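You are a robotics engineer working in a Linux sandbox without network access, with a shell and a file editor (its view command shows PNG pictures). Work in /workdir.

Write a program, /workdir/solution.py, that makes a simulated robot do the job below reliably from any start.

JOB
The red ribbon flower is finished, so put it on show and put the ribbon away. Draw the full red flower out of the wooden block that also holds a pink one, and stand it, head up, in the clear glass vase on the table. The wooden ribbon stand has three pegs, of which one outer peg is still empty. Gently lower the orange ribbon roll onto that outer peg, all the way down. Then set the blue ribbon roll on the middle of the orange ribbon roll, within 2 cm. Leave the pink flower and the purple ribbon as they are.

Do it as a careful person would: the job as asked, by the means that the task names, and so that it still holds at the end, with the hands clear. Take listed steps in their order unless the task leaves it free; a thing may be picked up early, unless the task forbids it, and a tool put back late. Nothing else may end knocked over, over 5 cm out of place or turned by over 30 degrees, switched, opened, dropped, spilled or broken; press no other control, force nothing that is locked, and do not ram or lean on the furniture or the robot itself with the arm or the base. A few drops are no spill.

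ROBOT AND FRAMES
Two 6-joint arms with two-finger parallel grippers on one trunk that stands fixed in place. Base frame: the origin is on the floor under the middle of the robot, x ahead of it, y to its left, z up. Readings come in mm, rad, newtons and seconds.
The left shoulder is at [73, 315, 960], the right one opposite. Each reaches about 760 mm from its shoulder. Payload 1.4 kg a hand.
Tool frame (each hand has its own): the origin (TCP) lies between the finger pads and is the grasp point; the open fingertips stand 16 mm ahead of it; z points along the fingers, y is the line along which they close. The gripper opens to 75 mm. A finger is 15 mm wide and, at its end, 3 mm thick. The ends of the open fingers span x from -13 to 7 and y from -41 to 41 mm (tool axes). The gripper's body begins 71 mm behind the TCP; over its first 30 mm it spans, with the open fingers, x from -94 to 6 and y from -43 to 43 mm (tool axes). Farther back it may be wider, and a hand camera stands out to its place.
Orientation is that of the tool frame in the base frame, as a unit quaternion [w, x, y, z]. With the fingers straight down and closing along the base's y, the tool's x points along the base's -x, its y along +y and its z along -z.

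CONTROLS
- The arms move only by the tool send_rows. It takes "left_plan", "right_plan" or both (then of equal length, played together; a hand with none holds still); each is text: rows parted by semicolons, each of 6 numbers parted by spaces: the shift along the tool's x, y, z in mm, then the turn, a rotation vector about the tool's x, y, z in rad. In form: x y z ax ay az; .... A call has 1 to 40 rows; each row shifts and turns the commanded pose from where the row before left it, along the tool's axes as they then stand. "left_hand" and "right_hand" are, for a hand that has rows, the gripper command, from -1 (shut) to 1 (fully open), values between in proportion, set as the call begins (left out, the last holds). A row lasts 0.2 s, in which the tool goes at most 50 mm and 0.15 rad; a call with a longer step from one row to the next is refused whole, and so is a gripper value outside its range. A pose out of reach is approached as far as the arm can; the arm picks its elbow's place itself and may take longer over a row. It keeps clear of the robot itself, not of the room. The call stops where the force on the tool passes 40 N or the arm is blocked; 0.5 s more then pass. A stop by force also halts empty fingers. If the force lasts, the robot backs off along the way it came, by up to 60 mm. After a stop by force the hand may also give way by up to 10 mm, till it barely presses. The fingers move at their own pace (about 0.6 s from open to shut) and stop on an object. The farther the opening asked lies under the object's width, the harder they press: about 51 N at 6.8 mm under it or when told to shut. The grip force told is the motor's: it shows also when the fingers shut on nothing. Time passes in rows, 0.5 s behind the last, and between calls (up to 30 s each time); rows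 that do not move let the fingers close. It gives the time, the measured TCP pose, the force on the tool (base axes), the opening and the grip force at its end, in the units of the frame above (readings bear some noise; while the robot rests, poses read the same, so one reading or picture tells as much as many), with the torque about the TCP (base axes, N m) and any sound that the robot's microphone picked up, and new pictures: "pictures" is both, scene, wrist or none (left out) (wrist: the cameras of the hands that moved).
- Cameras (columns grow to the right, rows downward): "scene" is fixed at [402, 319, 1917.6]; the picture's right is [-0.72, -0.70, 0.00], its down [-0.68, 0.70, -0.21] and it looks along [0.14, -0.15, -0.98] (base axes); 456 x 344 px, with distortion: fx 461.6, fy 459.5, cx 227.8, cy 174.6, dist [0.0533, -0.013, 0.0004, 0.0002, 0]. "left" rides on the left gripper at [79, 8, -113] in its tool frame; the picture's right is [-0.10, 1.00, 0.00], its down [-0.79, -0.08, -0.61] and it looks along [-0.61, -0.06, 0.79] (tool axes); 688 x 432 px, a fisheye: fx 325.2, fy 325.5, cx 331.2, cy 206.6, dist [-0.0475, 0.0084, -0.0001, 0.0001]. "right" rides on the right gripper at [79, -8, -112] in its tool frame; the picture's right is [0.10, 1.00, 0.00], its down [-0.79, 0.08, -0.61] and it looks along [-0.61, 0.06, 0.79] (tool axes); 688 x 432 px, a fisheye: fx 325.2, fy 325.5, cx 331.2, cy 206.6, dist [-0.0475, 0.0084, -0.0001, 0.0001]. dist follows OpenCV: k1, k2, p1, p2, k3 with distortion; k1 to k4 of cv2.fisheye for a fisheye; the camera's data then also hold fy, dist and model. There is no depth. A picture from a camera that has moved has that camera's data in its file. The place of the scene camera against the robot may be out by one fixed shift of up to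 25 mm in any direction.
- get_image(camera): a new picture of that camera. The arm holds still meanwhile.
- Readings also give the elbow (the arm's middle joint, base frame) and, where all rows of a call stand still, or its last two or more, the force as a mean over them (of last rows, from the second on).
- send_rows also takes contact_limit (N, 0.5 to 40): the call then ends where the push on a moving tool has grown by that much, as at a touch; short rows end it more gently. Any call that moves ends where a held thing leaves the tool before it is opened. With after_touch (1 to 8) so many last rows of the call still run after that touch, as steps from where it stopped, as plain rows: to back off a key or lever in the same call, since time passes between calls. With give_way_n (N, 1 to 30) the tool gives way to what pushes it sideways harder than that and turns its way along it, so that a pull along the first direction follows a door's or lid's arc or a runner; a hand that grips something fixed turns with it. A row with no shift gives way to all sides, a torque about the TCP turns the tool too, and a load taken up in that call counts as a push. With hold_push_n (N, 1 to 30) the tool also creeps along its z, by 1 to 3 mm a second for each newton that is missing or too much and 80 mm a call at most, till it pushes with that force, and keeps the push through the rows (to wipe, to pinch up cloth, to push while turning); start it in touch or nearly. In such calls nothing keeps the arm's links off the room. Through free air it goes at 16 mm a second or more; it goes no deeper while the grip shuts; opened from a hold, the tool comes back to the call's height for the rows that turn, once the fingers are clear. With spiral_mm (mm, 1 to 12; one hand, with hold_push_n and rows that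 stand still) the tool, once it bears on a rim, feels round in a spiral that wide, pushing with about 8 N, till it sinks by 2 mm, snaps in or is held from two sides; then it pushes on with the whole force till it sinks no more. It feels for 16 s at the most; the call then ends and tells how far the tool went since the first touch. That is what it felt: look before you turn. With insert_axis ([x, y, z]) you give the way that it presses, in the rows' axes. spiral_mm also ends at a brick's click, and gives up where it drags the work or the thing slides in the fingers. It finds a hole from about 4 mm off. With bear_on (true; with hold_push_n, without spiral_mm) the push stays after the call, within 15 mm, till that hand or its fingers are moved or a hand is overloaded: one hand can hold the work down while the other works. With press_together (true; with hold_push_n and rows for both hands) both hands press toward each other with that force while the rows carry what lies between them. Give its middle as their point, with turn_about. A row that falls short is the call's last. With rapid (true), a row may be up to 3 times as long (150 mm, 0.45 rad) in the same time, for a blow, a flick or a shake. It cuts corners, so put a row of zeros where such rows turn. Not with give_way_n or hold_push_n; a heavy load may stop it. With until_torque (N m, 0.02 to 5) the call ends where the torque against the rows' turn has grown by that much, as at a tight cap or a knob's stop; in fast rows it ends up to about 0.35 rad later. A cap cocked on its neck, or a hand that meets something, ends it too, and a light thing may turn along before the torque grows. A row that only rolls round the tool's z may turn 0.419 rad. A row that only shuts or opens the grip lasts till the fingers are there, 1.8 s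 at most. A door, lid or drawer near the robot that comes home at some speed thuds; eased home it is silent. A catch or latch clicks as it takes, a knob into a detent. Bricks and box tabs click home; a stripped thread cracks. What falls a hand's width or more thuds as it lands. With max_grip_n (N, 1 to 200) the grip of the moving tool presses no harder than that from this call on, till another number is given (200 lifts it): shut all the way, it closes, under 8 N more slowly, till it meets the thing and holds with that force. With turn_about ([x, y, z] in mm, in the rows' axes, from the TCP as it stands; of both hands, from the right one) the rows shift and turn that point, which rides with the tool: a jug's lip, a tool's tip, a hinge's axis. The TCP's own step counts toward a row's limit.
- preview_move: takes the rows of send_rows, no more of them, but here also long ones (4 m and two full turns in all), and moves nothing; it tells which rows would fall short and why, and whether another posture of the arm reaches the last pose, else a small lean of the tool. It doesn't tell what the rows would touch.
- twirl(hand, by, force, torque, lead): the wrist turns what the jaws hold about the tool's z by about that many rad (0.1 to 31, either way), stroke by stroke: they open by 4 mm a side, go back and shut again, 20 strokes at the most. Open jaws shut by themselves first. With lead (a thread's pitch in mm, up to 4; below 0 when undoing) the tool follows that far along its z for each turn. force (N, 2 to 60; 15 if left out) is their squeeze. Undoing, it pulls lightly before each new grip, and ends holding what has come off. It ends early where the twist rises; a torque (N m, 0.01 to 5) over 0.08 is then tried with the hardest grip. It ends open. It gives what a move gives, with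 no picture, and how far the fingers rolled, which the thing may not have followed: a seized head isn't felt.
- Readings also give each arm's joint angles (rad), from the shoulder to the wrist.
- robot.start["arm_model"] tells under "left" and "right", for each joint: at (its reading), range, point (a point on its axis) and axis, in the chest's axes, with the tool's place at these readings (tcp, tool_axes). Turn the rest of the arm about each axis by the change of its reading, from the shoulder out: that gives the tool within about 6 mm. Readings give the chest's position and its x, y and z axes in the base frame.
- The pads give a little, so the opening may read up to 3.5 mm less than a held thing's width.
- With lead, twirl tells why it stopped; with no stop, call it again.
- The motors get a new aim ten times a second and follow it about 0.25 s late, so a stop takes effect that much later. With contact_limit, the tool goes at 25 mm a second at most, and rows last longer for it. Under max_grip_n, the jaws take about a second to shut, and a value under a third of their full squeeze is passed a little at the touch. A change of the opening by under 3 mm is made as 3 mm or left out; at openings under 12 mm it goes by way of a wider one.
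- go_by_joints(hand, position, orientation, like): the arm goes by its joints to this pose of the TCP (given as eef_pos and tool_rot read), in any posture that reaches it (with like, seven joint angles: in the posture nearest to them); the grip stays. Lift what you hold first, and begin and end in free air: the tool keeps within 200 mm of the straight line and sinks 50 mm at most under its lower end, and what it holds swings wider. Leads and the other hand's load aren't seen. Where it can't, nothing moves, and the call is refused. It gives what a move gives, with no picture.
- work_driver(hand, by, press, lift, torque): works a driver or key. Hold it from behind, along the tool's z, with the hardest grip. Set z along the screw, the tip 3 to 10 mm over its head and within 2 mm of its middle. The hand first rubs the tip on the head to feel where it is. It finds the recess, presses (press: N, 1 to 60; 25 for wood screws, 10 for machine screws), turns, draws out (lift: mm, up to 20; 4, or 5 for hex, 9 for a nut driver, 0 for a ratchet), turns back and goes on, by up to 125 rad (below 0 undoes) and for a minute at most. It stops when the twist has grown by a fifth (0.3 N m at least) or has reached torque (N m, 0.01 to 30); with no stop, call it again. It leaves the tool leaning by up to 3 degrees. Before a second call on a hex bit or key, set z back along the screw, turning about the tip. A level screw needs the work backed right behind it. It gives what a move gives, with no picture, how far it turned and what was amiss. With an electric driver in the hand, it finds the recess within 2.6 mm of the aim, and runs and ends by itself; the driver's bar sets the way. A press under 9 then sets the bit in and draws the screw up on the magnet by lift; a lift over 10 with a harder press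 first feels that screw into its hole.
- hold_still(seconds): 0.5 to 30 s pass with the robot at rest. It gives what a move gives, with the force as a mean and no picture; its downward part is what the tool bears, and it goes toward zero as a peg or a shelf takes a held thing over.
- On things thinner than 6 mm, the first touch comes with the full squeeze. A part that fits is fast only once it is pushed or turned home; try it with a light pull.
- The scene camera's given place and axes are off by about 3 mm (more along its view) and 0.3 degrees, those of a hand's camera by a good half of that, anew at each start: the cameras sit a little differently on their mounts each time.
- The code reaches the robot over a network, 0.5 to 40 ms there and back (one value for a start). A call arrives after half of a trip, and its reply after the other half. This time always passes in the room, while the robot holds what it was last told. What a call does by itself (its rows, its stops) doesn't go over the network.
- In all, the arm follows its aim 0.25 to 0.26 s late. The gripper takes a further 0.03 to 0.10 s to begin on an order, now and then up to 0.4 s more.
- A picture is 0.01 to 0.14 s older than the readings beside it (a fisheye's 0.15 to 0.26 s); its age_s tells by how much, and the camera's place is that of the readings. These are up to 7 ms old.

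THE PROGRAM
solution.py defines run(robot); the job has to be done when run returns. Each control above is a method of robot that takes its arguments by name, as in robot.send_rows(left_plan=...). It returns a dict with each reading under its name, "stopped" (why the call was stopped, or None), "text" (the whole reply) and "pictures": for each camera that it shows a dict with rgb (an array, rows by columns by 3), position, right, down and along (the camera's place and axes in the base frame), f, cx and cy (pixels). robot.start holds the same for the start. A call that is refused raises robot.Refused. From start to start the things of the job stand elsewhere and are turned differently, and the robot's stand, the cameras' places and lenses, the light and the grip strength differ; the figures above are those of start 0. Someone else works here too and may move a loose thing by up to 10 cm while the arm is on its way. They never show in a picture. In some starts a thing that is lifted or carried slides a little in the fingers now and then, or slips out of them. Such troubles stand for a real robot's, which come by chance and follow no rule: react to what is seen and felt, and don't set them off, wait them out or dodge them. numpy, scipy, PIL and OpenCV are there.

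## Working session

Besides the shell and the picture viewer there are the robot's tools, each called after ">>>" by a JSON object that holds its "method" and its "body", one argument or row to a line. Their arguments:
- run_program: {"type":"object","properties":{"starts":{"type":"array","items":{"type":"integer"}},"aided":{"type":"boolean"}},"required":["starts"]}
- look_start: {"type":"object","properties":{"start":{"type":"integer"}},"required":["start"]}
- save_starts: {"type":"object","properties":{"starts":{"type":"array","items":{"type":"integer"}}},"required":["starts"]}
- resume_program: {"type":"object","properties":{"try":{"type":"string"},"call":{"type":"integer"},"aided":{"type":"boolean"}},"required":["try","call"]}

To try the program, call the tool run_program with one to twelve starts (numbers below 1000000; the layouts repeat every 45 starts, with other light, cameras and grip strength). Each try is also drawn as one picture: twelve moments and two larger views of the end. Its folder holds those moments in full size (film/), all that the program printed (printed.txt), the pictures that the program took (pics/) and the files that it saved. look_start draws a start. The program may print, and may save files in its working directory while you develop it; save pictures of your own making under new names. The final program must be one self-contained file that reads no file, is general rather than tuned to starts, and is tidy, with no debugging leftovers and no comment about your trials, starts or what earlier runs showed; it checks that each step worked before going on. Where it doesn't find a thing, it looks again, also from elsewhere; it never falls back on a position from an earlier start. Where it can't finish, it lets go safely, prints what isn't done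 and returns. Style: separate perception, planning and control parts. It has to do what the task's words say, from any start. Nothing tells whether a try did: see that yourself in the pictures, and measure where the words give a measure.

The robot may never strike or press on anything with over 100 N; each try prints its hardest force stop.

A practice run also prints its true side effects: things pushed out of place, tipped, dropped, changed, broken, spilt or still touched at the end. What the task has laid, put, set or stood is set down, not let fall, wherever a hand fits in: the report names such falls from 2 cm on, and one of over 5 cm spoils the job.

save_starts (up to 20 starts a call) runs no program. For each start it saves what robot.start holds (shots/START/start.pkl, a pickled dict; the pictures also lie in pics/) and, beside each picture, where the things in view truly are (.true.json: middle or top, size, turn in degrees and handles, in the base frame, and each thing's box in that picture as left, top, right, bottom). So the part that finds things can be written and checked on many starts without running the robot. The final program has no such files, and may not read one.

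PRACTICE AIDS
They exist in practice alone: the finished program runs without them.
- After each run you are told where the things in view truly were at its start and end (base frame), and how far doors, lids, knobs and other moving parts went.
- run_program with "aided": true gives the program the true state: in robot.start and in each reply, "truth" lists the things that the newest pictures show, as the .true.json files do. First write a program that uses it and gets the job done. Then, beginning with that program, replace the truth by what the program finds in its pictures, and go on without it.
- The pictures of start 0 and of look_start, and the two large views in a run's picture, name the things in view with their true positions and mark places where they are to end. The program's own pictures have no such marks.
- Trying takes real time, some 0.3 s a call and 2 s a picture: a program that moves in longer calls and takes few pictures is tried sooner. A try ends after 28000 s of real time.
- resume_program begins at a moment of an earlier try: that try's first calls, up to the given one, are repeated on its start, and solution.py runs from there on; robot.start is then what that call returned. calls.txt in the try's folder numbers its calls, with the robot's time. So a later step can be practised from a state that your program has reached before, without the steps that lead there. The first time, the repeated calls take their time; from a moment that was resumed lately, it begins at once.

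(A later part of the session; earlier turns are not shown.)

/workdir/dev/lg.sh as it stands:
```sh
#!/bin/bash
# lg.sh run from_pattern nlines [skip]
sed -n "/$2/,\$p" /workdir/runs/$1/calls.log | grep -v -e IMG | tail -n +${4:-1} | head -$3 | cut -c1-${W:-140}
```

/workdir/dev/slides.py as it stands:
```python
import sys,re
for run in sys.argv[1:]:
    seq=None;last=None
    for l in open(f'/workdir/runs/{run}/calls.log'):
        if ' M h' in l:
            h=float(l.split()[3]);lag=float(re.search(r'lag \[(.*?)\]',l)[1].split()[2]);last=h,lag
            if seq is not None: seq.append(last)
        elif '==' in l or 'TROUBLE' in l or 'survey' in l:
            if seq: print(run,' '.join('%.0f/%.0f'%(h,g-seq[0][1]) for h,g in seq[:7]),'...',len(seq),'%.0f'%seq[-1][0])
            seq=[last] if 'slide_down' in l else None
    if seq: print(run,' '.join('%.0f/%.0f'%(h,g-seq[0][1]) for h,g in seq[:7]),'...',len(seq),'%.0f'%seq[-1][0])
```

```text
truly, at the start (base frame, mm): finished flower middle [471.0, 280.0, 868.0], turned -90.0 degrees; glass vase middle [390.0, 182.0, 825.0], turned -79.0 degrees; ribbon roll middle [377.0, -292.0, 772.0], turned 24.0 degrees; third ribbon stand peg top [480.0, -165.0, 776.0], turned -90.0 degrees; ribbon roll middle [344.0, -163.0, 772.0], turned 100.0 degrees; ribbon end middle [366.0, -270.0, 773.0], its own corners [[399.0, -274.0, 760.0], [342.0, -291.0, 760.0], [342.0, -291.0, 785.0], [399.0, -274.0, 785.0]], 14% lying open; glued petal middle [333.0, 303.0, 955.0], its own corners [[336.0, 292.0, 951.0], [345.0, 305.0, 965.0], [332.0, 315.0, 964.0], [323.0, 302.0, 950.0]], 78% lying open; glued petal middle [455.0, 306.0, 953.0], its own corners [[465.0, 303.0, 949.0], [458.0, 318.0, 962.0], [443.0, 311.0, 961.0],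 [450.0, 297.0, 948.0]], 86% lying open; finished flower middle [321.0, 280.0, 868.0], turned -90.0 degrees; glued petal middle [305.0, 306.0, 954.0], its own corners [[315.0, 303.0, 949.0], [308.0, 318.0, 962.0], [293.0, 311.0, 962.0], [300.0, 296.0, 949.0]], 84% lying open; glued petal middle [316.0, 300.0, 966.0], its own corners [[324.0, 297.0, 959.0], [323.0, 303.0, 979.0], [307.0, 303.0, 978.0], [308.0, 296.0, 958.0]], 42% lying open; glued petal middle [439.0, 284.0, 954.0], its own corners [[446.0, 291.0, 949.0], [431.0, 293.0, 963.0], [429.0, 277.0, 962.0], [445.0, 275.0, 949.0]], 83% lying open; glued petal middle [345.0, 276.0, 956.0], its own corners [[337.0, 269.0, 950.0], [352.0, 267.0, 965.0], [354.0, 283.0, 966.0], [340.0, 285.0, 950.0]], 80% lying open; glued petal middle [336.0, 280.0, 967.0], its own corners [[333.0, 272.0, 959.0], [339.0, 272.0, 979.0], [338.0, 288.0, 979.0], [333.0, 288.0, 959.0]], 37% lying open; glued petal middle [466.0, 299.0, 966.0], its own corners [[475.0, 296.0, 959.0], [474.0, 302.0, 979.0], [457.0, 302.0, 978.0], [458.0, 296.0, 958.0]], 40% lying open; glued petal middle [483.0, 303.0, 956.0], its own corners [[486.0, 293.0, 951.0], [494.0, 305.0, 965.0], [480.0, 315.0, 965.0], [472.0, 303.0, 950.0]], 77% lying open
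truly, at the end (base frame, mm): finished flower middle [404.0, 190.0, 858.0], turned 13.0 degrees; glass vase middle [390.0, 182.0, 825.0], turned -79.0 degrees; ribbon roll middle [481.0, -166.0, 788.0], turned 115.0 degrees; third ribbon stand peg top [481.0, -165.0, 776.0], turned -90.0 degrees; ribbon roll middle [482.0, -166.0, 813.0], turned 116.0 degrees; glued petal middle [305.0, 306.0, 954.0], its own corners [[315.0, 303.0, 949.0], [308.0, 318.0, 962.0], [293.0, 311.0, 962.0], [300.0, 296.0, 949.0]], 85% lying open; glued petal middle [316.0, 300.0, 966.0], its own corners [[324.0, 297.0, 959.0], [323.0, 303.0, 979.0], [307.0, 302.0, 978.0], [308.0, 296.0, 958.0]], 42% lying open; glued petal middle [333.0, 303.0, 955.0], its own corners [[336.0, 292.0, 951.0], [345.0, 305.0, 965.0], [331.0, 315.0, 964.0], [323.0, 302.0, 950.0]], 78% lying open; glued petal middle [289.0, 283.0, 954.0], its own corners [[296.0, 291.0, 949.0], [281.0, 293.0, 963.0], [279.0, 276.0, 962.0], [295.0, 274.0, 949.0]], 84% lying open; glued petal middle [296.0, 280.0, 965.0], its own corners [[300.0, 288.0, 958.0], [293.0, 288.0, 977.0], [293.0, 272.0, 977.0], [300.0, 272.0, 958.0]], 44% lying open; glued petal middle [336.0, 280.0, 967.0], its own corners [[333.0, 272.0, 959.0], [339.0, 272.0, 979.0], [338.0, 288.0, 979.0], [333.0, 288.0, 959.0]], 37% lying open; glued petal middle [315.0, 261.0, 966.0], its own corners [[307.0, 264.0, 958.0], [306.0, 258.0, 978.0], [322.0, 257.0, 979.0], [324.0, 263.0, 959.0]], 39% lying open; glued petal middle [345.0, 276.0, 956.0], its own corners [[337.0, 269.0, 950.0], [352.0, 267.0, 965.0], [354.0, 283.0, 966.0], [340.0, 285.0, 950.0]], 80% lying open; glued petal middle [301.0, 256.0, 954.0], its own corners [[298.0, 266.0, 948.0], [289.0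, 254.0, 963.0], [303.0, 244.0, 963.0], [312.0, 258.0, 950.0]], 82% lying open; finished flower middle [321.0, 280.0, 868.0], turned -90.0 degrees; glued petal middle [326.0, 254.0, 955.0], its own corners [[316.0, 257.0, 950.0], [321.0, 242.0, 964.0], [337.0, 248.0, 965.0], [332.0, 263.0, 951.0]], 81% lying open

start 4524: the program ran to its end; ended at 256 s after 169 calls; force stops 0; side effects: none; picture: runs/035_start4524/film.png
truly, at the start (base frame, mm): finished flower middle [621.0, 230.0, 868.0], turned -90.0 degrees; glass vase middle [548.0, 123.0, 825.0], turned 25.0 degrees; ribbon roll middle [503.0, -268.0, 772.0], turned 107.0 degrees; third ribbon stand peg top [630.0, -215.0, 776.0], turned -90.0 degrees; ribbon roll middle [464.0, -71.0, 772.0], turned -132.0 degrees; ribbon end middle [480.0, -276.0, 773.0], its own corners [[488.0, -244.0, 760.0], [498.0, -302.0, 760.0], [498.0, -303.0, 785.0], [488.0, -244.0, 785.0]], 16% lying open; glued petal middle [439.0, 233.0, 954.0], its own corners [[446.0, 241.0, 949.0], [431.0, 243.0, 963.0], [429.0, 226.0, 962.0], [445.0, 224.0, 949.0]], 84% lying open; glued petal middle [455.0, 256.0, 954.0], its own corners [[465.0, 253.0, 949.0], [458.0, 268.0, 962.0], [443.0, 261.0, 962.0], [450.0, 246.0, 949.0]], 84% lying open; glued petal middle [446.0, 230.0, 965.0], its own corners [[450.0, 238.0, 958.0], [443.0, 238.0, 977.0], [443.0, 222.0, 977.0], [450.0, 222.0, 958.0]], 44% lying open; finished flower middle [471.0, 230.0, 868.0], turned -90.0 degrees; glued petal middle [466.0, 250.0, 966.0], its own corners [[474.0, 247.0, 959.0], [473.0, 253.0, 979.0], [457.0, 253.0, 978.0], [458.0, 246.0, 958.0]], 42% lying open; glued petal middle [451.0, 206.0, 954.0], its own corners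 [[448.0, 216.0, 948.0], [439.0, 204.0, 963.0], [453.0, 194.0, 963.0], [462.0, 208.0, 950.0]], 82% lying open; glued petal middle [483.0, 253.0, 955.0], its own corners [[486.0, 242.0, 951.0], [495.0, 255.0, 965.0], [482.0, 265.0, 964.0], [473.0, 252.0, 950.0]], 78% lying open; glued petal middle [465.0, 211.0, 966.0], its own corners [[457.0, 214.0, 958.0], [456.0, 208.0, 978.0], [472.0, 207.0, 979.0], [474.0, 213.0, 959.0]], 38% lying open; glued petal middle [476.0, 204.0, 955.0], its own corners [[466.0, 207.0, 950.0], [471.0, 192.0, 964.0], [487.0, 198.0, 965.0], [482.0, 213.0, 951.0]], 81% lying open; glued petal middle [486.0, 230.0, 967.0], its own corners [[483.0, 222.0, 959.0], [489.0, 222.0, 979.0], [488.0, 238.0, 979.0], [483.0, 238.0, 959.0]], 37% lying open
truly, at the end (base frame, mm): finished flower middle [564.0, 129.0, 858.0], turned 1.0 degrees; glass vase middle [548.0, 123.0, 825.0], turned 25.0 degrees; ribbon roll middle [631.0, -216.0, 788.0], turned 124.0 degrees; third ribbon stand peg top [632.0, -215.0, 776.0], turned -90.0 degrees; ribbon roll middle [632.0, -216.0, 813.0], turned -171.0 degrees; glued petal middle [453.0, 256.0, 954.0], its own corners [[464.0, 253.0, 949.0], [457.0, 268.0, 962.0], [442.0, 261.0, 962.0], [449.0, 246.0, 949.0]], 83% lying open; glued petal middle [438.0, 233.0, 954.0], its own corners [[445.0, 241.0, 949.0], [430.0, 243.0, 962.0], [427.0, 226.0, 962.0], [444.0, 224.0, 949.0]], 85% lying open; glued petal middle [465.0, 250.0, 966.0], its own corners [[473.0, 247.0, 959.0], [472.0, 253.0, 979.0], [456.0, 253.0, 978.0], [457.0, 246.0, 958.0]], 41% lying open; glued petal middle [445.0, 230.0, 965.0], its own corners [[449.0, 238.0, 958.0], [442.0, 238.0, 977.0], [442.0, 222.0, 977.0], [449.0, 222.0, 958.0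]], 45% lying open; glued petal middle [482.0, 253.0, 955.0], its own corners [[485.0, 242.0, 951.0], [494.0, 255.0, 965.0], [480.0, 265.0, 964.0], [472.0, 252.0, 950.0]], 78% lying open; glued petal middle [450.0, 206.0, 954.0], its own corners [[447.0, 216.0, 948.0], [438.0, 204.0, 963.0], [452.0, 194.0, 963.0], [461.0, 208.0, 950.0]], 83% lying open; glued petal middle [485.0, 230.0, 967.0], its own corners [[482.0, 222.0, 959.0], [488.0, 222.0, 979.0], [487.0, 238.0, 979.0], [482.0, 238.0, 959.0]], 40% lying open; glued petal middle [464.0, 211.0, 966.0], its own corners [[456.0, 214.0, 958.0], [455.0, 208.0, 978.0], [471.0, 207.0, 979.0], [473.0, 213.0, 959.0]], 37% lying open; finished flower middle [470.0, 230.0, 868.0], turned -90.0 degrees; glued petal middle [494.0, 226.0, 956.0], its own corners [[486.0, 219.0, 950.0], [501.0, 217.0, 965.0], [503.0, 233.0, 966.0], [489.0, 235.0, 950.0]], 80% lying open; glued petal middle [475.0, 204.0, 955.0], its own corners [[465.0, 207.0, 950.0], [470.0, 192.0, 964.0], [486.0, 198.0, 965.0], [481.0, 213.0, 951.0]], 79% lying open
```

```bash
cd /workdir; W=210 dev/lg.sh 035_start4521 'plan_roll' 36 | grep -v offs
```

```text
   > plan_roll ('right', np.float64(0.5934119456780721))
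   > == locate_stand orange
41 r 15 [420.2, -179.1, 919.8] Fz 2.7 w 20.1 t 80.5 
   > fit_near at [478.5 -81.8 753.6] lean [1.1 0.9] yaw 91 sup 0.86
   > == pick_roll orange
43 r 5 [420.4, -178.2, 919.4] Fz 1.59 w 74.8 t 83.6 
44 r 5 [295.7, -194.3, 855.3] Fz 0.4 w 74.8 t 85.2 
   > fit_roll at [ 317.4 -177.2  761.9] lean [ 0.1 -0.3] yaw 78 sup 0.96
46 r 8 [297.5, -180.7, 829.3] Fz 0.0 w 74.8 t 88.0 
   > fit_roll at [ 316.8 -176.4  761. ] lean [0.2 0.5] yaw 81 sup 0.91
48 r 4 [308.0, -179.6, 811.2] Fz 2.2 w 74.8 t 89.6 
   > fit_roll at [ 317.8 -177.2  760.3] lean [0.1 0.3] yaw 80 sup 0.91
50 r 4 [309.0, -178.6, 807.7] Fz 1.3 w 74.8 t 90.7 ["right hand out of reach, approached as far as the arm can: row 1 (row 1: the arm would meet the robot's body; short by 3.0 mm and 0.0 rad)"]
   > fit_roll at [ 316.2 -177.3  758.4] lean [0.5 0.6] yaw 80 sup 0.91
52 r 5 [309.0, -179.1, 807.5] Fz 1.7 w 74.8 t 91.6 ["right hand out of reach, approached as far as the arm can: row 1 (row 1: the arm would meet the robot's body; short by 7.0 mm and 0.0 rad)"]
53 r 5 [309.5, -179.1, 807.6] Fz 0.72 w 0.0 t 97.6 
54 r 5 [309.7, -179.1, 807.6] Fz 0.47 w 74.8 t 99.5 
   > TROUBLE the fingers do not hold the orange roll
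55 r 13 [228.2, -478.6, 1018.6] Fz -1.9 w 74.8 t 102.7 
   > survey orange[ 330. -172.  760.] blue[350. -54. 760.] vase[364. 166. 760.] pink[326. 278. 760.] purple[492.   6. 760.] stand[491.4 -78.6 760. ] yaw 90 block[412. 278. 760.] yaw -0 red[410. 200. 760.]
   > plan_roll ('right', np.float64(0.5934119456780721))
   > == locate_stand orange
57 r 15 [422.5, -177.9, 921.2] Fz 1.7 w 74.8 t 109.5 
   > fit_near at [469.8 -79.4 751.8] lean [ 2.9 -0.2] yaw 92 sup 0.84
   > == pick_roll orange
59 r 5 [422.4, -177.9, 921.1] Fz 1.31 w 74.8 t 112.2 
60 r 5 [296.3, -194.0, 855.2] Fz -0.7 w 74.8 t 113.7 
   > fit_roll at [ 318.1 -174.7  760.7] lean [ 0.1 -0.9] yaw 79 sup 0.96
62 r 8 [298.7, -180.4, 829.8] Fz 0.5 w 74.8 t 116.7 
```

```bash
cd /workdir && python dev/slides.py 035_start4513 035_start4524 035_start4518 035_start4519
```

```text
035_start4513 8/0 1/-1 1/5 ... 3 1
035_start4513 10/0 1/-2 1/3 1/9 ... 4 1
035_start4513 6/0 1/1 1/7 ... 3 1
035_start4513 10/0 9/5 ... 2 9
035_start4513 7/0 1/-0 -4/1 -11/1 -21/2 -34/1 -44/3 ... 13 -78
035_start4513 9/0 4/1 1/4 1/10 ... 4 1
035_start4513 4/0 1/3 1/8 ... 3 1
035_start4513 4/0 -1/1 -6/2 -13/6 -28/4 -36/8 -48/8 ... 12 -52
035_start4524 6/0 1/1 1/6 ... 3 1
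035_start4524 6/0 2/1 0/6 ... 3 0
035_start4524 7/0 -1/-1 -8/-2 -19/-1 -31/-2 -42/-1 -55/-2 ... 11 -78
035_start4524 7/0 3/2 -5/-0 -17/-0 -28/1 -39/2 -50/3 ... 8 -54
035_start4518 8/0 2/-0 -4/0 -17/-1 -29/-0 -40/0 -54/-3 ... 10 -78
035_start4518 7/0 0/-1 -6/-0 -18/-0 -30/-1 -41/-0 -51/-1 ... 10 -53
035_start4519 7/0 -0/-1 -4/0 -19/-1 -30/0 -42/-0 -54/-0 ... 10 -78
035_start4519 5/0 0/1 -7/0 -19/0 -29/0 -42/1 -50/1 ... 9 -54
```

```bash
cd /workdir; ls; wc -l src/*.py; cat src/00_head.py src/20_plan.py
```

```text
dev
pics
runs
shots
solution.py
src
src_024
src_028
src_031
start0
view
  112 src/00_head.py
  100 src/10_view.py
  141 src/12_search.py
  261 src/14_outline.py
  244 src/20_plan.py
  138 src/22_tasks.py
  153 src/30_control.py
  500 src/40_job.py
 1649 total
"""Stand the red flower in the vase, then thread the orange and the blue roll on the free outer peg.

Lengths are in mm and poses in the robot's base frame.  Four parts follow:
perception (pictures to poses), planning (poses to paths that keep clear),
control (paths to rows) and the job, which checks each step before the next.
"""
from collections import namedtuple
from functools import cached_property, partial
from itertools import combinations, product

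import cv2
import numpy as np
from scipy.ndimage import map_coordinates
from scipy.spatial.transform import Rotation

# The sizes of the things of the job.
TABLE_Z = 760.0
STAND_HALF = np.array([129.6, 42.2])
STAND_HEIGHT = 16.2
BEVEL = 3.0
PEG_PITCH = 85.0
PEG_RADIUS = 3.75
PEG_TOP = 94.7
BLOCK_HALF = np.array([110.0, 40.0])
BLOCK_HEIGHT = 50.0
HOLE_PITCH = 75.0
ROLL_HEIGHT = 25.0
HOLE_RADIUS = 5.8
VASE_RADIUS, VASE_BORE = 36.2, 34.5
VASE_HEIGHT = 130.0
FOOT_HEIGHT = 11.0
STEM_LENGTH = 168.0
HEAD_RADIUS = 45.0
HEAD_HEIGHT = 50.0
# The middle of the head of a flower that leans in the vase: how far aside, and how high.
LEANING_HEAD = (64.0, 180.0)

# A roll's radius and height; the arc in degrees that its loose end covers, and how far that stands off at last;
# the mix of R, G and B in which its ribbon is darkest; and its core's outline as a Fourier series.
Roll = namedtuple("Roll", "radius height end_arc end_gap mix core")
ROLLS = {
    "orange": Roll(radius=26.55, height=24.5, end_arc=140, end_gap=8.5, mix=(-0.3, 1, 0),
                   core=[(21.5, 0), (1.07, -1.2), (0.69, 2.8), (0.37, -0.4), (0.19, 2.4), (0.15, -1.6)]),
    "blue": Roll(radius=28.3, height=24.2, end_arc=70, end_gap=3.5, mix=(1, 0, -0.3),
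                 core=[(20.5, 0), (0.21, 1.7)]),
}

UP = np.array([0.0, 0.0, 1.0])

# A place and a rotation matrix; for a path, each is a stack of them.
Pose = namedtuple("Pose", "at axes")


class Trouble(Exception):
    """A step cannot be finished."""


def unit(vector):
    return vector / np.linalg.norm(vector, axis=-1, keepdims=True)


def turn(vector):
    """The rotation matrix of a rotation vector."""
    return Rotation.from_rotvec(vector).as_matrix()


def turn_vector(matrix):
    return Rotation.from_matrix(matrix).as_rotvec()


def relative(pose, frame):
    """The pose as it lies in this frame."""
    return Pose((pose.at - frame.at) @ frame.axes, frame.axes.T @ pose.axes)


def carried(pose, frame):
    """The pose that is given in this frame."""
    return Pose(frame.at + frame.axes @ pose.at, frame.axes @ pose.axes)


def heading(angle):
    """Level unit vectors at these angles from the x axis."""
    return np.stack([np.cos(angle), np.sin(angle), np.zeros_like(angle)], -1)


def at_height(point, z):
    return np.array([point[0], point[1], z], float)


def position(place):
    """Of a place that is a pose or a mere point."""
    return place.at if isinstance(place, Pose) else place


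def shifted(place, by):
    return Pose(place.at + by, place.axes) if isinstance(place, Pose) else place + by


def on_table(pose):
    """The pose set upright on the table."""
    return Pose(at_height(pose.at, TABLE_Z), turn(UP * np.arctan2(*pose.axes[1::-1, 0])))


def level_distance(a, b):
    return float(np.hypot(a[0] - b[0], a[1] - b[1]))


def peg_foot(stand, place=-1):
    """The places along the stand are -1 for the free outer peg, 0 for the middle one and 1 for the purple roll's."""
    return stand.at + stand.axes @ [place * PEG_PITCH, 0, STAND_HEIGHT]


# ----------------------------------------------------------------------------
# Planning: the arms' reach, the room round them, and paths
# ----------------------------------------------------------------------------

# The arm's six joints are yaw, shoulder, elbow, and the wrist's pitch, swing and roll.
SHOULDERS = {"left": np.array([60.0, 300.0, 960.0]), "right": np.array([60.0, -300.0, 960.0])}
SHOULDER_AHEAD, UPPER_ARM, FOREARM, FOREARM_BEND, WRIST_LINK = 20.0, 264.0, 252.2, 0.240, 74.0
# How far the wrist's pitch joint gets from the shoulder, and how much of that an offset of the elbow takes away.
LONGEST_SPAN, SPAN_PER_RAD = 509.0, 43.0
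WRIST_IN_TOOL = np.array([-44.0, 0.0, -166.4])
JOINT_LOW = np.array([-1.9, -0.9, -1.53, -1.53, -1.53, -2.05])
JOINT_HIGH = np.array([1.9, 2.05, 1.2, 1.53, 1.53, 2.05])
HOME_ANGLES = np.radians([0, 26.7, 3.3, 59.7, 0, 0])
FULL_OPENING = 75.0

# Balls that fill the gripper: x, y, z in the tool's frame and the radius.  A finger's y counts from its pad.
FINGER_BALLS = np.array([[-2, 2, 6, 10], [-11, 5, -20, 18], [-14, 11, -52, 20],
                         [-45, 10, -55, 20], [-76, 10, -64, 20]], float)
HAND_BALLS = np.array([[-44, 0, -88, 50], [-44, 0, -135, 31], [-44, 0, -166, 34],
                       [10, 0, -115, 16], [45, 0, -115, 16], [79, 0, -115, 23]], float)
NO_LOAD = np.zeros((0, 4))

# The offsets tell how far the true angles of the six joints lie from those that the motors read.
Arm = namedtuple("Arm", "shoulder offsets")
# An upright prism: a rectangle with its corners rounded by radius, between two heights over the table.
Prism = namedtuple("Prism", "pose half radius low high")


def tool_axes(azimuth, tilt):
    """The tool with its fingers closing level, leaning by tilt from straight down towards the azimuth."""
    ahead = heading(azimuth)
    z, y = np.sin(tilt) * ahead - np.cos(tilt) * UP, np.cross(UP, ahead)
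    return np.stack([np.cross(y, z), y, z], -1)


def bearing(arm, point):
    return np.arctan2(*(point - arm.shoulder)[1::-1])


def obstacles(things, without=()):
    """The prisms that the things take up."""
    def post(at, radius, low, high):
        return Prism(Pose(at, np.eye(3)), np.zeros(2), radius, low, high)

    prisms, head = [], FOOT_HEIGHT + STEM_LENGTH
    for name, place in things.items():
        if name in without:
            continue
        if name == "stand":
            prisms.append(Prism(place, STAND_HALF, 0, 0, STAND_HEIGHT))
            prisms += [post(peg_foot(place, k), PEG_RADIUS, 0, PEG_TOP) for k in (0, 1)]
            prisms += [] if "peg" in without else [post(peg_foot(place), PEG_RADIUS, 0, PEG_TOP)]
        elif name == "block":
            prisms.append(Prism(place, BLOCK_HALF, 0, 0, BLOCK_HEIGHT))
        elif name == "vase":
            prisms.append(post(place, VASE_RADIUS + 2, 0, VASE_HEIGHT))
        elif name in ("red", "pink"):
            prisms += [post(place, 5, 0, head), post(place, 0.7 * HEAD_RADIUS, head, head + HEAD_HEIGHT),
                       post(place, HEAD_RADIUS, head + 0.4 * HEAD_HEIGHT, head + HEAD_HEIGHT)]
        else:
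            prisms.append(post(place, 33, 0, ROLL_HEIGHT + (STAND_HEIGHT if name == "purple" else 0)))
    return prisms


def solve_arm(arm, poses):
    """For each pose: the joint angles, the elbow, the wrist's pitch joint, and how far the arm could still stretch."""
    wrist = poses.at + poses.axes @ WRIST_IN_TOOL - arm.shoulder
    yaw = np.arctan2(wrist[:, 1], wrist[:, 0])
    out = heading(yaw)
    x, y, z = (np.einsum("nij,nj->ni", np.stack([out, np.cross(UP, out), out * 0 + UP], 1), poses.axes[..., k])
               for k in range(3))
    pitch = np.arctan2(-z[:, 2], z[:, 0])
    ahead = np.hypot(wrist[:, 0], wrist[:, 1]) - SHOULDER_AHEAD - WRIST_LINK * np.cos(pitch)
    rise = wrist[:, 2] + WRIST_LINK * np.sin(pitch)
    span = np.hypot(ahead, rise)

    def corner(a, b, opposite):
        return np.arccos(np.clip((a * a + b * b - opposite * opposite) / (2 * a * b), -1, 1))

    shoulder = np.pi / 2 - np.arctan2(rise, ahead) - corner(UPPER_ARM, span, FOREARM)
    elbow = np.pi / 2 + FOREARM_BEND - corner(UPPER_ARM, FOREARM, span)
    angles = np.column_stack([yaw, shoulder, elbow, pitch - shoulder - elbow, np.arcsin(np.clip(z[:, 1], -1, 1)),
                              np.arctan2(x[:, 1], y[:, 1])])

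    def in_room(ahead, rise):
        return arm.shoulder + out * (SHOULDER_AHEAD + ahead)[:, None] + UP * rise[:, None]

    return (angles, in_room(UPPER_ARM * np.sin(shoulder), UPPER_ARM * np.cos(shoulder)), in_room(ahead, rise),
            LONGEST_SPAN - span - SPAN_PER_RAD * arm.offsets[2])


def tool_pose(arm, angles):
    """The tool's pose at these joint angles."""
    yaw, shoulder, elbow, wrist, swing, roll = angles
    slopes = np.array([0, shoulder - np.pi / 2, shoulder + elbow - FOREARM_BEND, shoulder + elbow + wrist])
    links = np.array([SHOULDER_AHEAD, UPPER_ARM, FOREARM, WRIST_LINK])
    axes = turn(UP * yaw) @ Rotation.from_euler("YZX", [slopes[3], swing, roll]).as_matrix() @ tool_axes(0.0, np.pi / 2)
    return Pose(arm.shoulder + heading(yaw) * (links @ np.cos(slopes)) - UP * (links @ np.sin(slopes))
                - axes @ WRIST_IN_TOOL, axes)


def offset_arm(side, offsets):
    """The arm whose joints are out by these angles.  It is set up so that its tool's place is right at home."""
    plain = Arm(SHOULDERS[side], np.zeros(6))
    shift = tool_pose(plain, HOME_ANGLES).at - tool_pose(plain, HOME_ANGLES + offsets).at
    return Arm(plain.shoulder + shift, offsets)


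def same_readings(pose, arm, other):
    """Where the other arm's tool is when its motors read as those of this arm do at this pose."""
    angles = solve_arm(arm, Pose(pose.at[None], pose.axes[None]))[0][0]
    return carried(relative(pose, tool_pose(arm, angles)), tool_pose(other, angles - arm.offsets + other.offsets))


def within_reach(arm, poses):
    """The poses, with the tool laid a little flatter where the arm could not stretch so far otherwise."""
    right = unit(np.cross(poses.at - arm.shoulder, UP))
    for _ in range(3):
        short = np.clip(1.5 - solve_arm(arm, poses)[3], 0, 8)
        poses = Pose(poses.at, turn(right * short[:, None] / 200) @ poses.axes)
    return poses


def room(arm, poses, prisms, opening=FULL_OPENING, load=NO_LOAD):
    """For each pose: the least gap between the arm and the things, and the leeway that its joints have left, in mm."""
    angles, elbow, wrist, stretch = solve_arm(arm, poses)
    angles = angles - arm.offsets
    leeway = np.minimum(np.minimum(angles - JOINT_LOW, JOINT_HIGH - angles).min(1) * 200, stretch * 1.5)
    fingers = FINGER_BALLS + [0, opening / 2, 0, 0]
    balls = np.vstack([fingers, fingers * [1, -1, 1, 1], load, HAND_BALLS])
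    centres = poses.at[:, None] + balls[:, :3] @ poses.axes.transpose(0, 2, 1)
    forearm = wrist[:, None] + np.linspace(0, 0.6, 5)[:, None] * (elbow - wrist)[:, None]
    centres = np.hstack([centres, (centres[:, -4:-3] + wrist[:, None]) / 2, forearm])
    radii = np.r_[balls[:, 3], [34, 35, 31, 31, 31, 31]]
    may_go_low = 22.0 * (np.arange(len(radii)) < len(balls) - len(HAND_BALLS))
    gaps = centres[..., 2] - radii - TABLE_Z + may_go_low
    trunk = np.hypot(np.maximum(centres[..., 0] - 115, 0), np.maximum(centres[..., 2] - 960, 0)) - radii
    gaps[:, :len(balls)] = np.minimum(gaps, trunk)[:, :len(balls)]
    for pose, half, radius, low, high in prisms:
        aside = np.linalg.norm(np.maximum(np.abs((centres - pose.at) @ pose.axes[:, :2]) - half, 0), axis=-1) - radius
        above = np.abs(centres[..., 2] - TABLE_Z - (low + high) / 2) - (high - low) / 2
        outside = np.hypot(np.maximum(aside, 0), np.maximum(above, 0)) + np.minimum(np.maximum(aside, above), 0)
        gaps = np.minimum(gaps, outside - radii + may_go_low * (high <= STAND_HEIGHT))
    return gaps.min(1), leeway


def station(point, azimuth, tilt, back=0.0, up=0.0, swerve=0.0):
    """The tool's pose so far back from the point and above it; with a swerve, it comes in on a curve."""
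    return Pose(point - heading(azimuth - 2 * swerve) * back + UP * up, tool_axes(azimuth + swerve, tilt))


def best_azimuth(arm, point, tilt, stations, prisms, opening=FULL_OPENING, load=NO_LOAD, dislike=None):
    """The merit and the azimuth from which the tool has most room at all these stations: back, up and swerve."""
    direct = bearing(arm, point)
    azimuths = direct + np.radians(np.arange(-111, 112, 3))
    rooms = [room(arm, station(point, azimuths, tilt, *each), prisms, opening, load) for each in stations]
    least = np.min(rooms, (0, 1))
    merit = 30 * np.tanh(least / 30) + np.minimum(least, 0) - 2 * (azimuths - direct) ** 2
    if dislike is not None:
        merit -= dislike(azimuths)
    return merit.max(), azimuths[np.argmax(merit)]


def spaced(poses_at, step):
    """A path, without its first pose, cut into pieces no longer than step."""
    at, axes = poses_at(np.linspace(0, 1, 9)[:, None])
    shifts = np.linalg.norm(np.diff(at, axis=0), axis=1)
    turns = np.linalg.norm(turn_vector(axes[:-1].transpose(0, 2, 1) @ axes[1:]), axis=1)
    count = int(8 * max(shifts.max() / step, turns.max() / (0.0025 * step + 0.02))) + 1
    return poses_at(np.arange(1, count + 1)[:, None] / count)


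def straight(start, goal, step):
    by = turn_vector(start.axes.T @ goal.axes)
    return spaced(lambda share: Pose(start.at + (goal.at - start.at) * share, start.axes @ turn(by * share)), step)


def joined(paths):
    return Pose(*(np.concatenate(part) for part in zip(*paths)))


def to_polar(arm, pose):
    """The wrist's bearing, distance from the shoulder and height, and the tool's axes against the arm's plane."""
    wrist = pose.at + pose.axes @ WRIST_IN_TOOL
    yaw = bearing(arm, wrist)
    return np.array([yaw, level_distance(wrist, arm.shoulder), wrist[2]]), turn(-UP * yaw) @ pose.axes


def from_polar(arm, wrist, axes):
    axes = turn(UP * wrist[..., :1]) @ axes
    at = at_height(arm.shoulder, 0) + heading(wrist[..., 0]) * wrist[..., 1:2] + UP * wrist[..., 2:]
    return Pose(at - axes @ WRIST_IN_TOOL, axes)


def sweep(arm, start, goal, step):
    """The path on which the wrist describes an arc about the shoulder."""
    (first, first_axes), (last, last_axes) = to_polar(arm, start), to_polar(arm, goal)
    by = turn_vector(first_axes.T @ last_axes)
    return spaced(lambda share: from_polar(arm, first + (last - first) * share, first_axes @ turn(by * share)), step)


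def first_safe(options):
    """The first option whose risk, which it begins with, is nil; else the one with the least."""
    best = (np.inf,)
    for option in options:
        if option[0] < best[0]:
            best = option
        if best[0] == 0:
            break
    return best


def route(arm, start, goal, prisms, step, opening=FULL_OPENING, load=NO_LOAD):
    """The lowest path from start to goal that keeps well clear of the things: up, across and down."""
    ends = Pose(np.array([start.at, goal.at]), np.array([start.axes, goal.axes]))
    end_gaps, end_leeway = room(arm, ends, prisms, opening, load)
    if end_gaps[1] < -15:
        raise Trouble("there is no room for the arm where it is to go")

    def risk(a, b):
        path = sweep(arm, a, b, 12)
        gaps, leeway = room(arm, path, prisms, opening, load)
        wanted = np.minimum((end_gaps - 2 + 0.25 * np.linalg.norm(path.at[:, None] - ends.at, axis=-1)).min(1), 35)
        return max(0, (wanted - gaps - 2 * np.minimum(gaps - min(end_gaps.min(), 3), 0)).max(),
                   3 * (min(end_leeway.min() - 2, 8) - leeway.min()))

    def above(end, z):
        if z <= end.at[2]:
            return 0, end
        wrist, axes = to_polar(arm, end)
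        vias = (from_polar(arm, wrist + [yaw, out, z - end.at[2] - 150 * tip], turn([0, -tip, 0]) @ axes)
                for tip, out, yaw in product((0, 0.35, 0.7), (0, -30, 30, -60, -110, -160), (0, -0.15, 0.15)))
        return first_safe((risk(end, via), via) for via in vias)

    def across(z):
        (going_up, first), (coming_down, last) = above(start, z), above(goal, z)
        return max(going_up, risk(first, last), coming_down), first, last

    least, first, last = first_safe(across(z) for z in (0, 850, 900, 950, 1000, 1050, 1100, 1150, 1200))
    if least > 45:
        raise Trouble("there is no free way for the arm")
    return joined(sweep(arm, a, b, step) for a, b in ((start, first), (first, last), (last, goal)) if a is not b)
```

```bash
cd /workdir; cat src/22_tasks.py src/30_control.py
```

```text
# ----------------------------------------------------------------------------
# Planning: how to take and to bring each thing
# ----------------------------------------------------------------------------

# The stem is taken so far above its foot and so far ahead of the TCP, where the fingers stay clear of the petals.
STEM_GRIP, STEM_AHEAD, STEM_OPENING = 123.0, 3.0, 50.0
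STEM_APPROACH = 75.0
STEM_DRAW = 60.0
VASE_LEAN = np.radians(11)
VASE_AHEAD, VASE_HOVER = 4.0, STEM_GRIP + 30
# A roll is taken near the fingertips, where the camera sees its top: so far above its underside and behind its axis.
ROLL_GRIP, ROLL_AHEAD = 25.5, 6.0
HOVER = 24.0
# A thing that is looked at lies so far from the tool's z, between the fingers and the camera's own axis.
CAMERA_IN_TOOL = np.array([79.0, 0.0, -112.5])
LOOK_ABOVE_TOOL = np.radians(18)

Plan = namedtuple("Plan", "merit azimuth tilt swerve", defaults=(0.0,))


def flower_load():
    """Balls that fill the flower in the fingers, in the tool's frame."""
    head = STEM_LENGTH - STEM_GRIP + HEAD_HEIGHT / 2
    stem = [[down, 0, STEM_AHEAD, 12] for down in np.linspace(20, STEM_GRIP - 10, 5)]
    return np.array(stem + [[-head, 0, STEM_AHEAD, HEAD_RADIUS]])


def roll_load(tilt):
    """Balls that fill a roll in the fingers, in the tool's frame."""
    ring = heading(np.linspace(0, 2 * np.pi, 8, endpoint=False)) * 20 + [ROLL_AHEAD, 0, ROLL_HEIGHT / 2 - ROLL_GRIP]
    return np.column_stack([ring @ tool_axes(0.0, tilt), np.full(len(ring), 14)])


def shut_fingertips(name):
    """Balls that fill the fingertips when they hold this roll, in the tool's frame."""
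    return np.array([[-2, side * (ROLLS[name].radius + 2), 6, 8] for side in (-1, 1)])


def plan_look(arm, target, distance, dips, azimuth, prisms, load=NO_LOAD):
    """A pose near this azimuth from which the camera looks down at the target, clear of the fingers."""
    options = []
    for rank, dip in enumerate(np.radians(dips)):
        tilt = np.pi / 2 - dip - LOOK_ABOVE_TOOL
        camera = tool_axes(0.0, tilt) @ CAMERA_IN_TOOL
        back, up = distance * np.cos(dip) + camera[0], distance * np.sin(dip) - camera[2]
        merit, best = best_azimuth(arm, target, tilt, [(back, up)], prisms, load=load,
                                   dislike=lambda azimuths: 8 * (azimuths - azimuth) ** 2)
        options.append((merit - 2 * rank, station(target, best, tilt, back, up)))
    merit, pose = max(options, key=lambda option: option[0])
    if merit < -15:
        raise Trouble("the hand's camera cannot be brought into place")
    return pose


def plan_stem_grip(arm, things):
    point, prisms, plans = things["red"] + UP * (FOOT_HEIGHT + STEM_GRIP), obstacles(things, ["red"]), []
    for tilt, swerve in product(np.radians([93, 90, 87]), np.radians([0, -10, 10])):
        stations = [(STEM_APPROACH * share + STEM_AHEAD, 0, swerve * share) for share in (1, 0.5, 0)]
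        merit, azimuth = best_azimuth(arm, point, tilt, stations + [(STEM_AHEAD, STEM_DRAW)], prisms, STEM_OPENING)
        plans.append(Plan(merit - 15 * abs(swerve) + 50 * (tilt - np.pi / 2), azimuth, tilt, swerve))
    return max(plans)


def plan_vase_entry(arm, tilt, things):
    """The flower will lean away from the hand, which should be away from the pink flower too."""
    def crowding(azimuths):
        heads = things["vase"] + heading(azimuths) * 70
        return 0.5 * np.maximum(2 * HEAD_RADIUS + 20 - np.linalg.norm(heads - things["pink"], axis=1), 0)

    stations = [(-VASE_AHEAD, up) for up in (VASE_HOVER, VASE_HOVER / 2, 0)] + [(30, 10), (70, 20)]
    prisms = obstacles(things, ["red", "vase"])
    point = things["vase"] + UP * VASE_HEIGHT
    return Plan(*best_azimuth(arm, point, tilt, stations, prisms, STEM_OPENING, dislike=crowding), tilt)


def plan_flower(arms, things):
    """The side whose arm has most room both at the block and at the vase."""
    merits = {}
    for side, arm in arms.items():
        grip = plan_stem_grip(arm, things)
        merits[side] = min(grip.merit, plan_vase_entry(arm, grip.tilt - VASE_LEAN, things).merit)
    side = max(merits, key=merits.get)
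    if merits[side] < -20:
        raise Trouble("neither arm reaches both the flower and the vase")
    return side


def plan_roll_grip(arm, tilt, name, things, roll=None):
    """If the roll's pose is known, no finger should come down on its loose end, which would push it aside."""
    def on_loose_end(azimuths):
        if roll is None:
            return 0
        fingers = np.degrees(azimuths + np.pi / 2 - np.arctan2(*roll.axes[1::-1, 0])) % 180
        return np.interp(fingers, (0, kind.end_arc + 10, kind.end_arc + 28), (0, 1.2 * kind.end_gap, 0))

    kind, point, prisms = ROLLS[name], things[name] + UP * ROLL_GRIP, obstacles(things, [name])
    stations = [(ROLL_AHEAD, 0), (ROLL_AHEAD, 25), (ROLL_AHEAD + 12, 50)]
    merit, azimuth = best_azimuth(arm, point, tilt, stations, prisms, load=shut_fingertips(name), dislike=on_loose_end)
    if roll is not None:
        grip = station(point, np.array([azimuth]), tilt, ROLL_AHEAD)
        if room(arm, grip, prisms, 2 * kind.radius)[0][0] < -6:
            raise Trouble(f"there is no room for the fingers round the {name} roll")
    return Plan(merit, azimuth, tilt)


def plan_threading(arm, tilt, name, things):
    """The other pegs should be in the camera's sight, and not behind the roll."""
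    foot, row = peg_foot(things["stand"]), things["stand"].axes[:, 0]
    point = foot + UP * (ROLL_GRIP + (ROLL_HEIGHT if name == "blue" else 0))
    top = TABLE_Z + PEG_TOP + ROLL_GRIP + HOVER / 2 - point[2]
    stations = [(ROLL_AHEAD, top), (ROLL_AHEAD, top / 2), (ROLL_AHEAD, 0), (ROLL_AHEAD + 35, 30)]
    return Plan(*best_azimuth(arm, point, tilt, stations, obstacles(things, [name, "peg", "orange"]),
                              dislike=lambda azimuths: 12 * (heading(azimuths) @ row - 0.35) ** 2), tilt)


def plan_roll(arms, name, things):
    """The side and the tilt for a roll; the less tilt, the better the camera sees its hole."""
    options = []
    for (side, arm), degrees in product(arms.items(), [*range(32, 44, 2), *range(44, 58)]):
        tilt = np.radians(degrees)
        merit = min(plan_roll_grip(arm, tilt, name, things).merit, plan_threading(arm, tilt, name, things).merit)
        options.append((merit - np.interp(degrees, (32, 42, 46, 58), (0, 3, 8, 62)), merit, side, tilt))
    _, merit, side, tilt = max(options)
    if merit < -30:
        raise Trouble(f"neither arm reaches both the {name} roll and the peg")
    return side, tilt


def plan_lay_down(arm, things):
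    """The tool's pose that lays the flower on the roomiest of the spots between the things."""
    places, tilt = [position(place) for place in things.values()], np.radians(12)
    spots = [at_height(a + (b - a) * share, TABLE_Z + 32) for a, b in combinations(places, 2) for share in (0.35, 0.65)]
    stations, prisms = [(0, 0), (0, 50)], obstacles(things)
    options = [(best_azimuth(arm, spot, tilt, stations, prisms, load=flower_load()), spot) for spot in spots]
    (_, azimuth), spot = max(options, key=lambda option: option[0])
    return station(spot, azimuth, tilt)


# ----------------------------------------------------------------------------
# Control: one arm, its gripper and its camera
# ----------------------------------------------------------------------------

ROWS_PER_CALL = 36
STILL_ROW = "0 0 0 0 0 0"
# Speeds, in mm a row.
TRAVEL, CAREFUL, SLOW = 36.0, 14.0, 5.0
HOP_HEIGHT = 20.0

# How far the joints' offsets may be out at first, and how far they seem to drift between two pictures.
OFFSET_SPREAD = np.diag(np.radians([1.0, 1.0, 1.0, 3.5, 3.5, 3.5]) ** 2)
OFFSET_DRIFT = np.diag(np.radians([0.15, 0.2, 0.2, 0.3, 0.3, 0.3]) ** 2)


class Hand:
    """An arm.  Its soft joints trail the commanded pose, and the true tool lies a little off the read one."""

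    def __init__(self, robot, side):
        self.robot, self.side, self.reply = robot, side, robot.start
        self.read_arm = offset_arm(side, np.zeros(6))
        self.arm, self.spread = self.read_arm, OFFSET_SPREAD
        self.command = self._read_pose()
        self.opening = FULL_OPENING
        self.holding, self.load = None, NO_LOAD

    def _read_pose(self):
        w, x, y, z = self.reply[self.side + "_tool_rot"]
        return Pose(np.array(self.reply[self.side + "_eef_pos"], float), Rotation.from_quat([x, y, z, w]).as_matrix())

    @property
    def pose(self):
        """Where the tool truly is."""
        return same_readings(self._read_pose(), self.read_arm, self.arm)

    @property
    def aim(self):
        """Where the tool would be if it did not trail its command."""
        return same_readings(self.command, self.read_arm, self.arm)

    @property
    def lag(self):
        """How far the tool stands over its commanded height."""
        return self.pose.at[2] - self.aim.at[2]

    @property
    def width(self):
        return self.reply[self.side + "_gripper_width"]

    def _row(self, pose):
        """The row that brings the command to this pose, rounded as the robot rounds it."""
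        step = relative(same_readings(pose, self.arm, self.read_arm), self.command)
        shift, by = np.round(step.at, 1), np.round(turn_vector(step.axes), 3)
        self.command = carried(Pose(shift, turn(by)), self.command)
        return " ".join(f"{value:.3f}" for value in (*shift, *by))

    def _send(self, poses, still, **options):
        """A row for each pose and so many still ones; False if the arm stopped short."""
        rows, commands = [], [self.command]
        for pose in poses:
            rows.append(self._row(pose))
            commands.append(self.command)
        try:
            self.reply = self.robot.send_rows(**{self.side + "_plan": ";".join(rows + [STILL_ROW] * still)}, **options)
        except self.robot.Refused as refusal:
            self.command = commands[0]
            raise Trouble(f"the {self.side} arm refused a move: {refusal}") from refusal
        read, out_of_reach = self._read_pose(), "out of reach" in self.reply["text"]
        if out_of_reach:
            self.command = read
        elif self.reply["stopped"]:
            on_the_way = [Pose(*pose) for ends in zip(commands, commands[1:]) for pose in zip(*straight(*ends, 0.5))]
            self.command = min(commands + on_the_way, key=lambda command: np.linalg.norm(command.at - read.at))
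        return not (self.reply["stopped"] or out_of_reach)

    def follow(self, path, **options):
        """Command these poses, a row each; False if the arm stopped short."""
        poses = [Pose(*pose) for pose in zip(*within_reach(self.arm, path))]
        return all(self._send(poses[first:first + ROWS_PER_CALL], first + ROWS_PER_CALL >= len(poses), **options)
                   for first in range(0, len(poses), ROWS_PER_CALL))

    def nudge(self, shift, by=np.zeros(3), step=CAREFUL, **options):
        """Shift and turn the command, in the base's axes."""
        return self.follow(straight(self.aim, Pose(self.aim.at + shift, turn(by) @ self.aim.axes), step), **options)

    def hop(self, shift, by):
        """Nudge by way of a loop from above, which leaves the joints' friction the same each time."""
        start, axes = self.aim, turn(by) @ self.aim.axes
        top = start.at + shift + UP * HOP_HEIGHT
        aside = top + heading(bearing(self.arm, top) + 0.75 * np.pi) * 12
        corners = [start] + [Pose(at, axes) for at in (at_height(start.at, top[2]), aside, top, start.at + shift)]
        return self.follow(joined(straight(*ends, step) for ends, step in zip(zip(corners, corners[1:]), (7, 5, 4, 3))))

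    def settle(self, goal, tolerance, **options):
        """Lead the command on till the tool itself is at the goal; its height may be out by twice as much."""
        for gain in (1, 0.9, 0.7, 0.7, 0.6, 0.6, 0.5, 0.5, 0.5):
            shift, by = goal.at - self.pose.at, turn_vector(goal.axes @ self.pose.axes.T)
            if np.linalg.norm(shift * [1, 1, 0.5]) < tolerance and np.linalg.norm(by) < 0.015 * tolerance:
                return True
            if not self.nudge(gain * shift, gain * by, **options):
                break
        return False

    def touch_down(self, z):
        """Go down from well above to this height, or till the tool stays behind because its load has come to rest."""
        self.nudge(UP * (z + 15 - self.pose.at[2]), step=SLOW)
        free_lag = self.lag
        for _ in range(12):
            if self.pose.at[2] < z + 1 or self.lag > free_lag + 6 or not self.nudge(-UP * 3, step=2):
                return

    def grip(self, opening, force=200):
        self.opening = opening
        self._send([], 5, max_grip_n=force, **{self.side + "_hand": 2 * opening / FULL_OPENING - 1})

    def release(self, opening):
        self.grip(opening)
        self.holding, self.load = None, NO_LOAD

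    def look(self):
        """A new picture, with its camera where it truly is."""
        view = View(self.robot.get_image(camera=self.side)["pictures"][self.side])
        view.origin, view.axes = carried(relative(Pose(view.origin, view.axes), self._read_pose()), self.pose)
        return view

    def forget_offsets(self):
        self.arm, self.spread = self.read_arm, OFFSET_SPREAD

    def level(self, view, seen, doubt, facing=None):
        """Learn the joints' offsets from a thing that stands upright on the table; the view and the thing follow.

        doubt tells how far the picture may be out in the thing's lean, and facing where its x axis is known to point.
        """
        before, read, first = self.pose, self._read_pose(), self.arm.offsets
        if facing is not None and facing @ seen.axes[:, 0] < np.cos(0.17):
            facing = None

        def misses(offsets):
            thing = carried(relative(seen, before), same_readings(read, self.read_arm, offset_arm(self.side, offsets)))
            turned = 0 if facing is None else np.cross(facing, thing.axes[:, 0])[2]
            return np.r_[thing.axes[:2, 2] / doubt, (thing.at[2] - TABLE_Z) / 3, turned / 0.012]

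        offsets, spread = first, self.spread + OFFSET_DRIFT
        for _ in range(2):
            miss = misses(offsets)
            slopes = np.stack([misses(offsets + step) - miss for step in np.eye(6) * 1e-4], 1) * 1e4
            gain = spread @ slopes.T @ np.linalg.inv(slopes @ spread @ slopes.T + np.eye(len(miss)))
            offsets = first - gain @ (miss + slopes @ (first - offsets))
        self.arm, self.spread = offset_arm(self.side, offsets), spread - gain @ slopes @ spread
        view.origin, view.axes = carried(relative(Pose(view.origin, view.axes), before), self.pose)
        return carried(relative(seen, before), self.pose)
```

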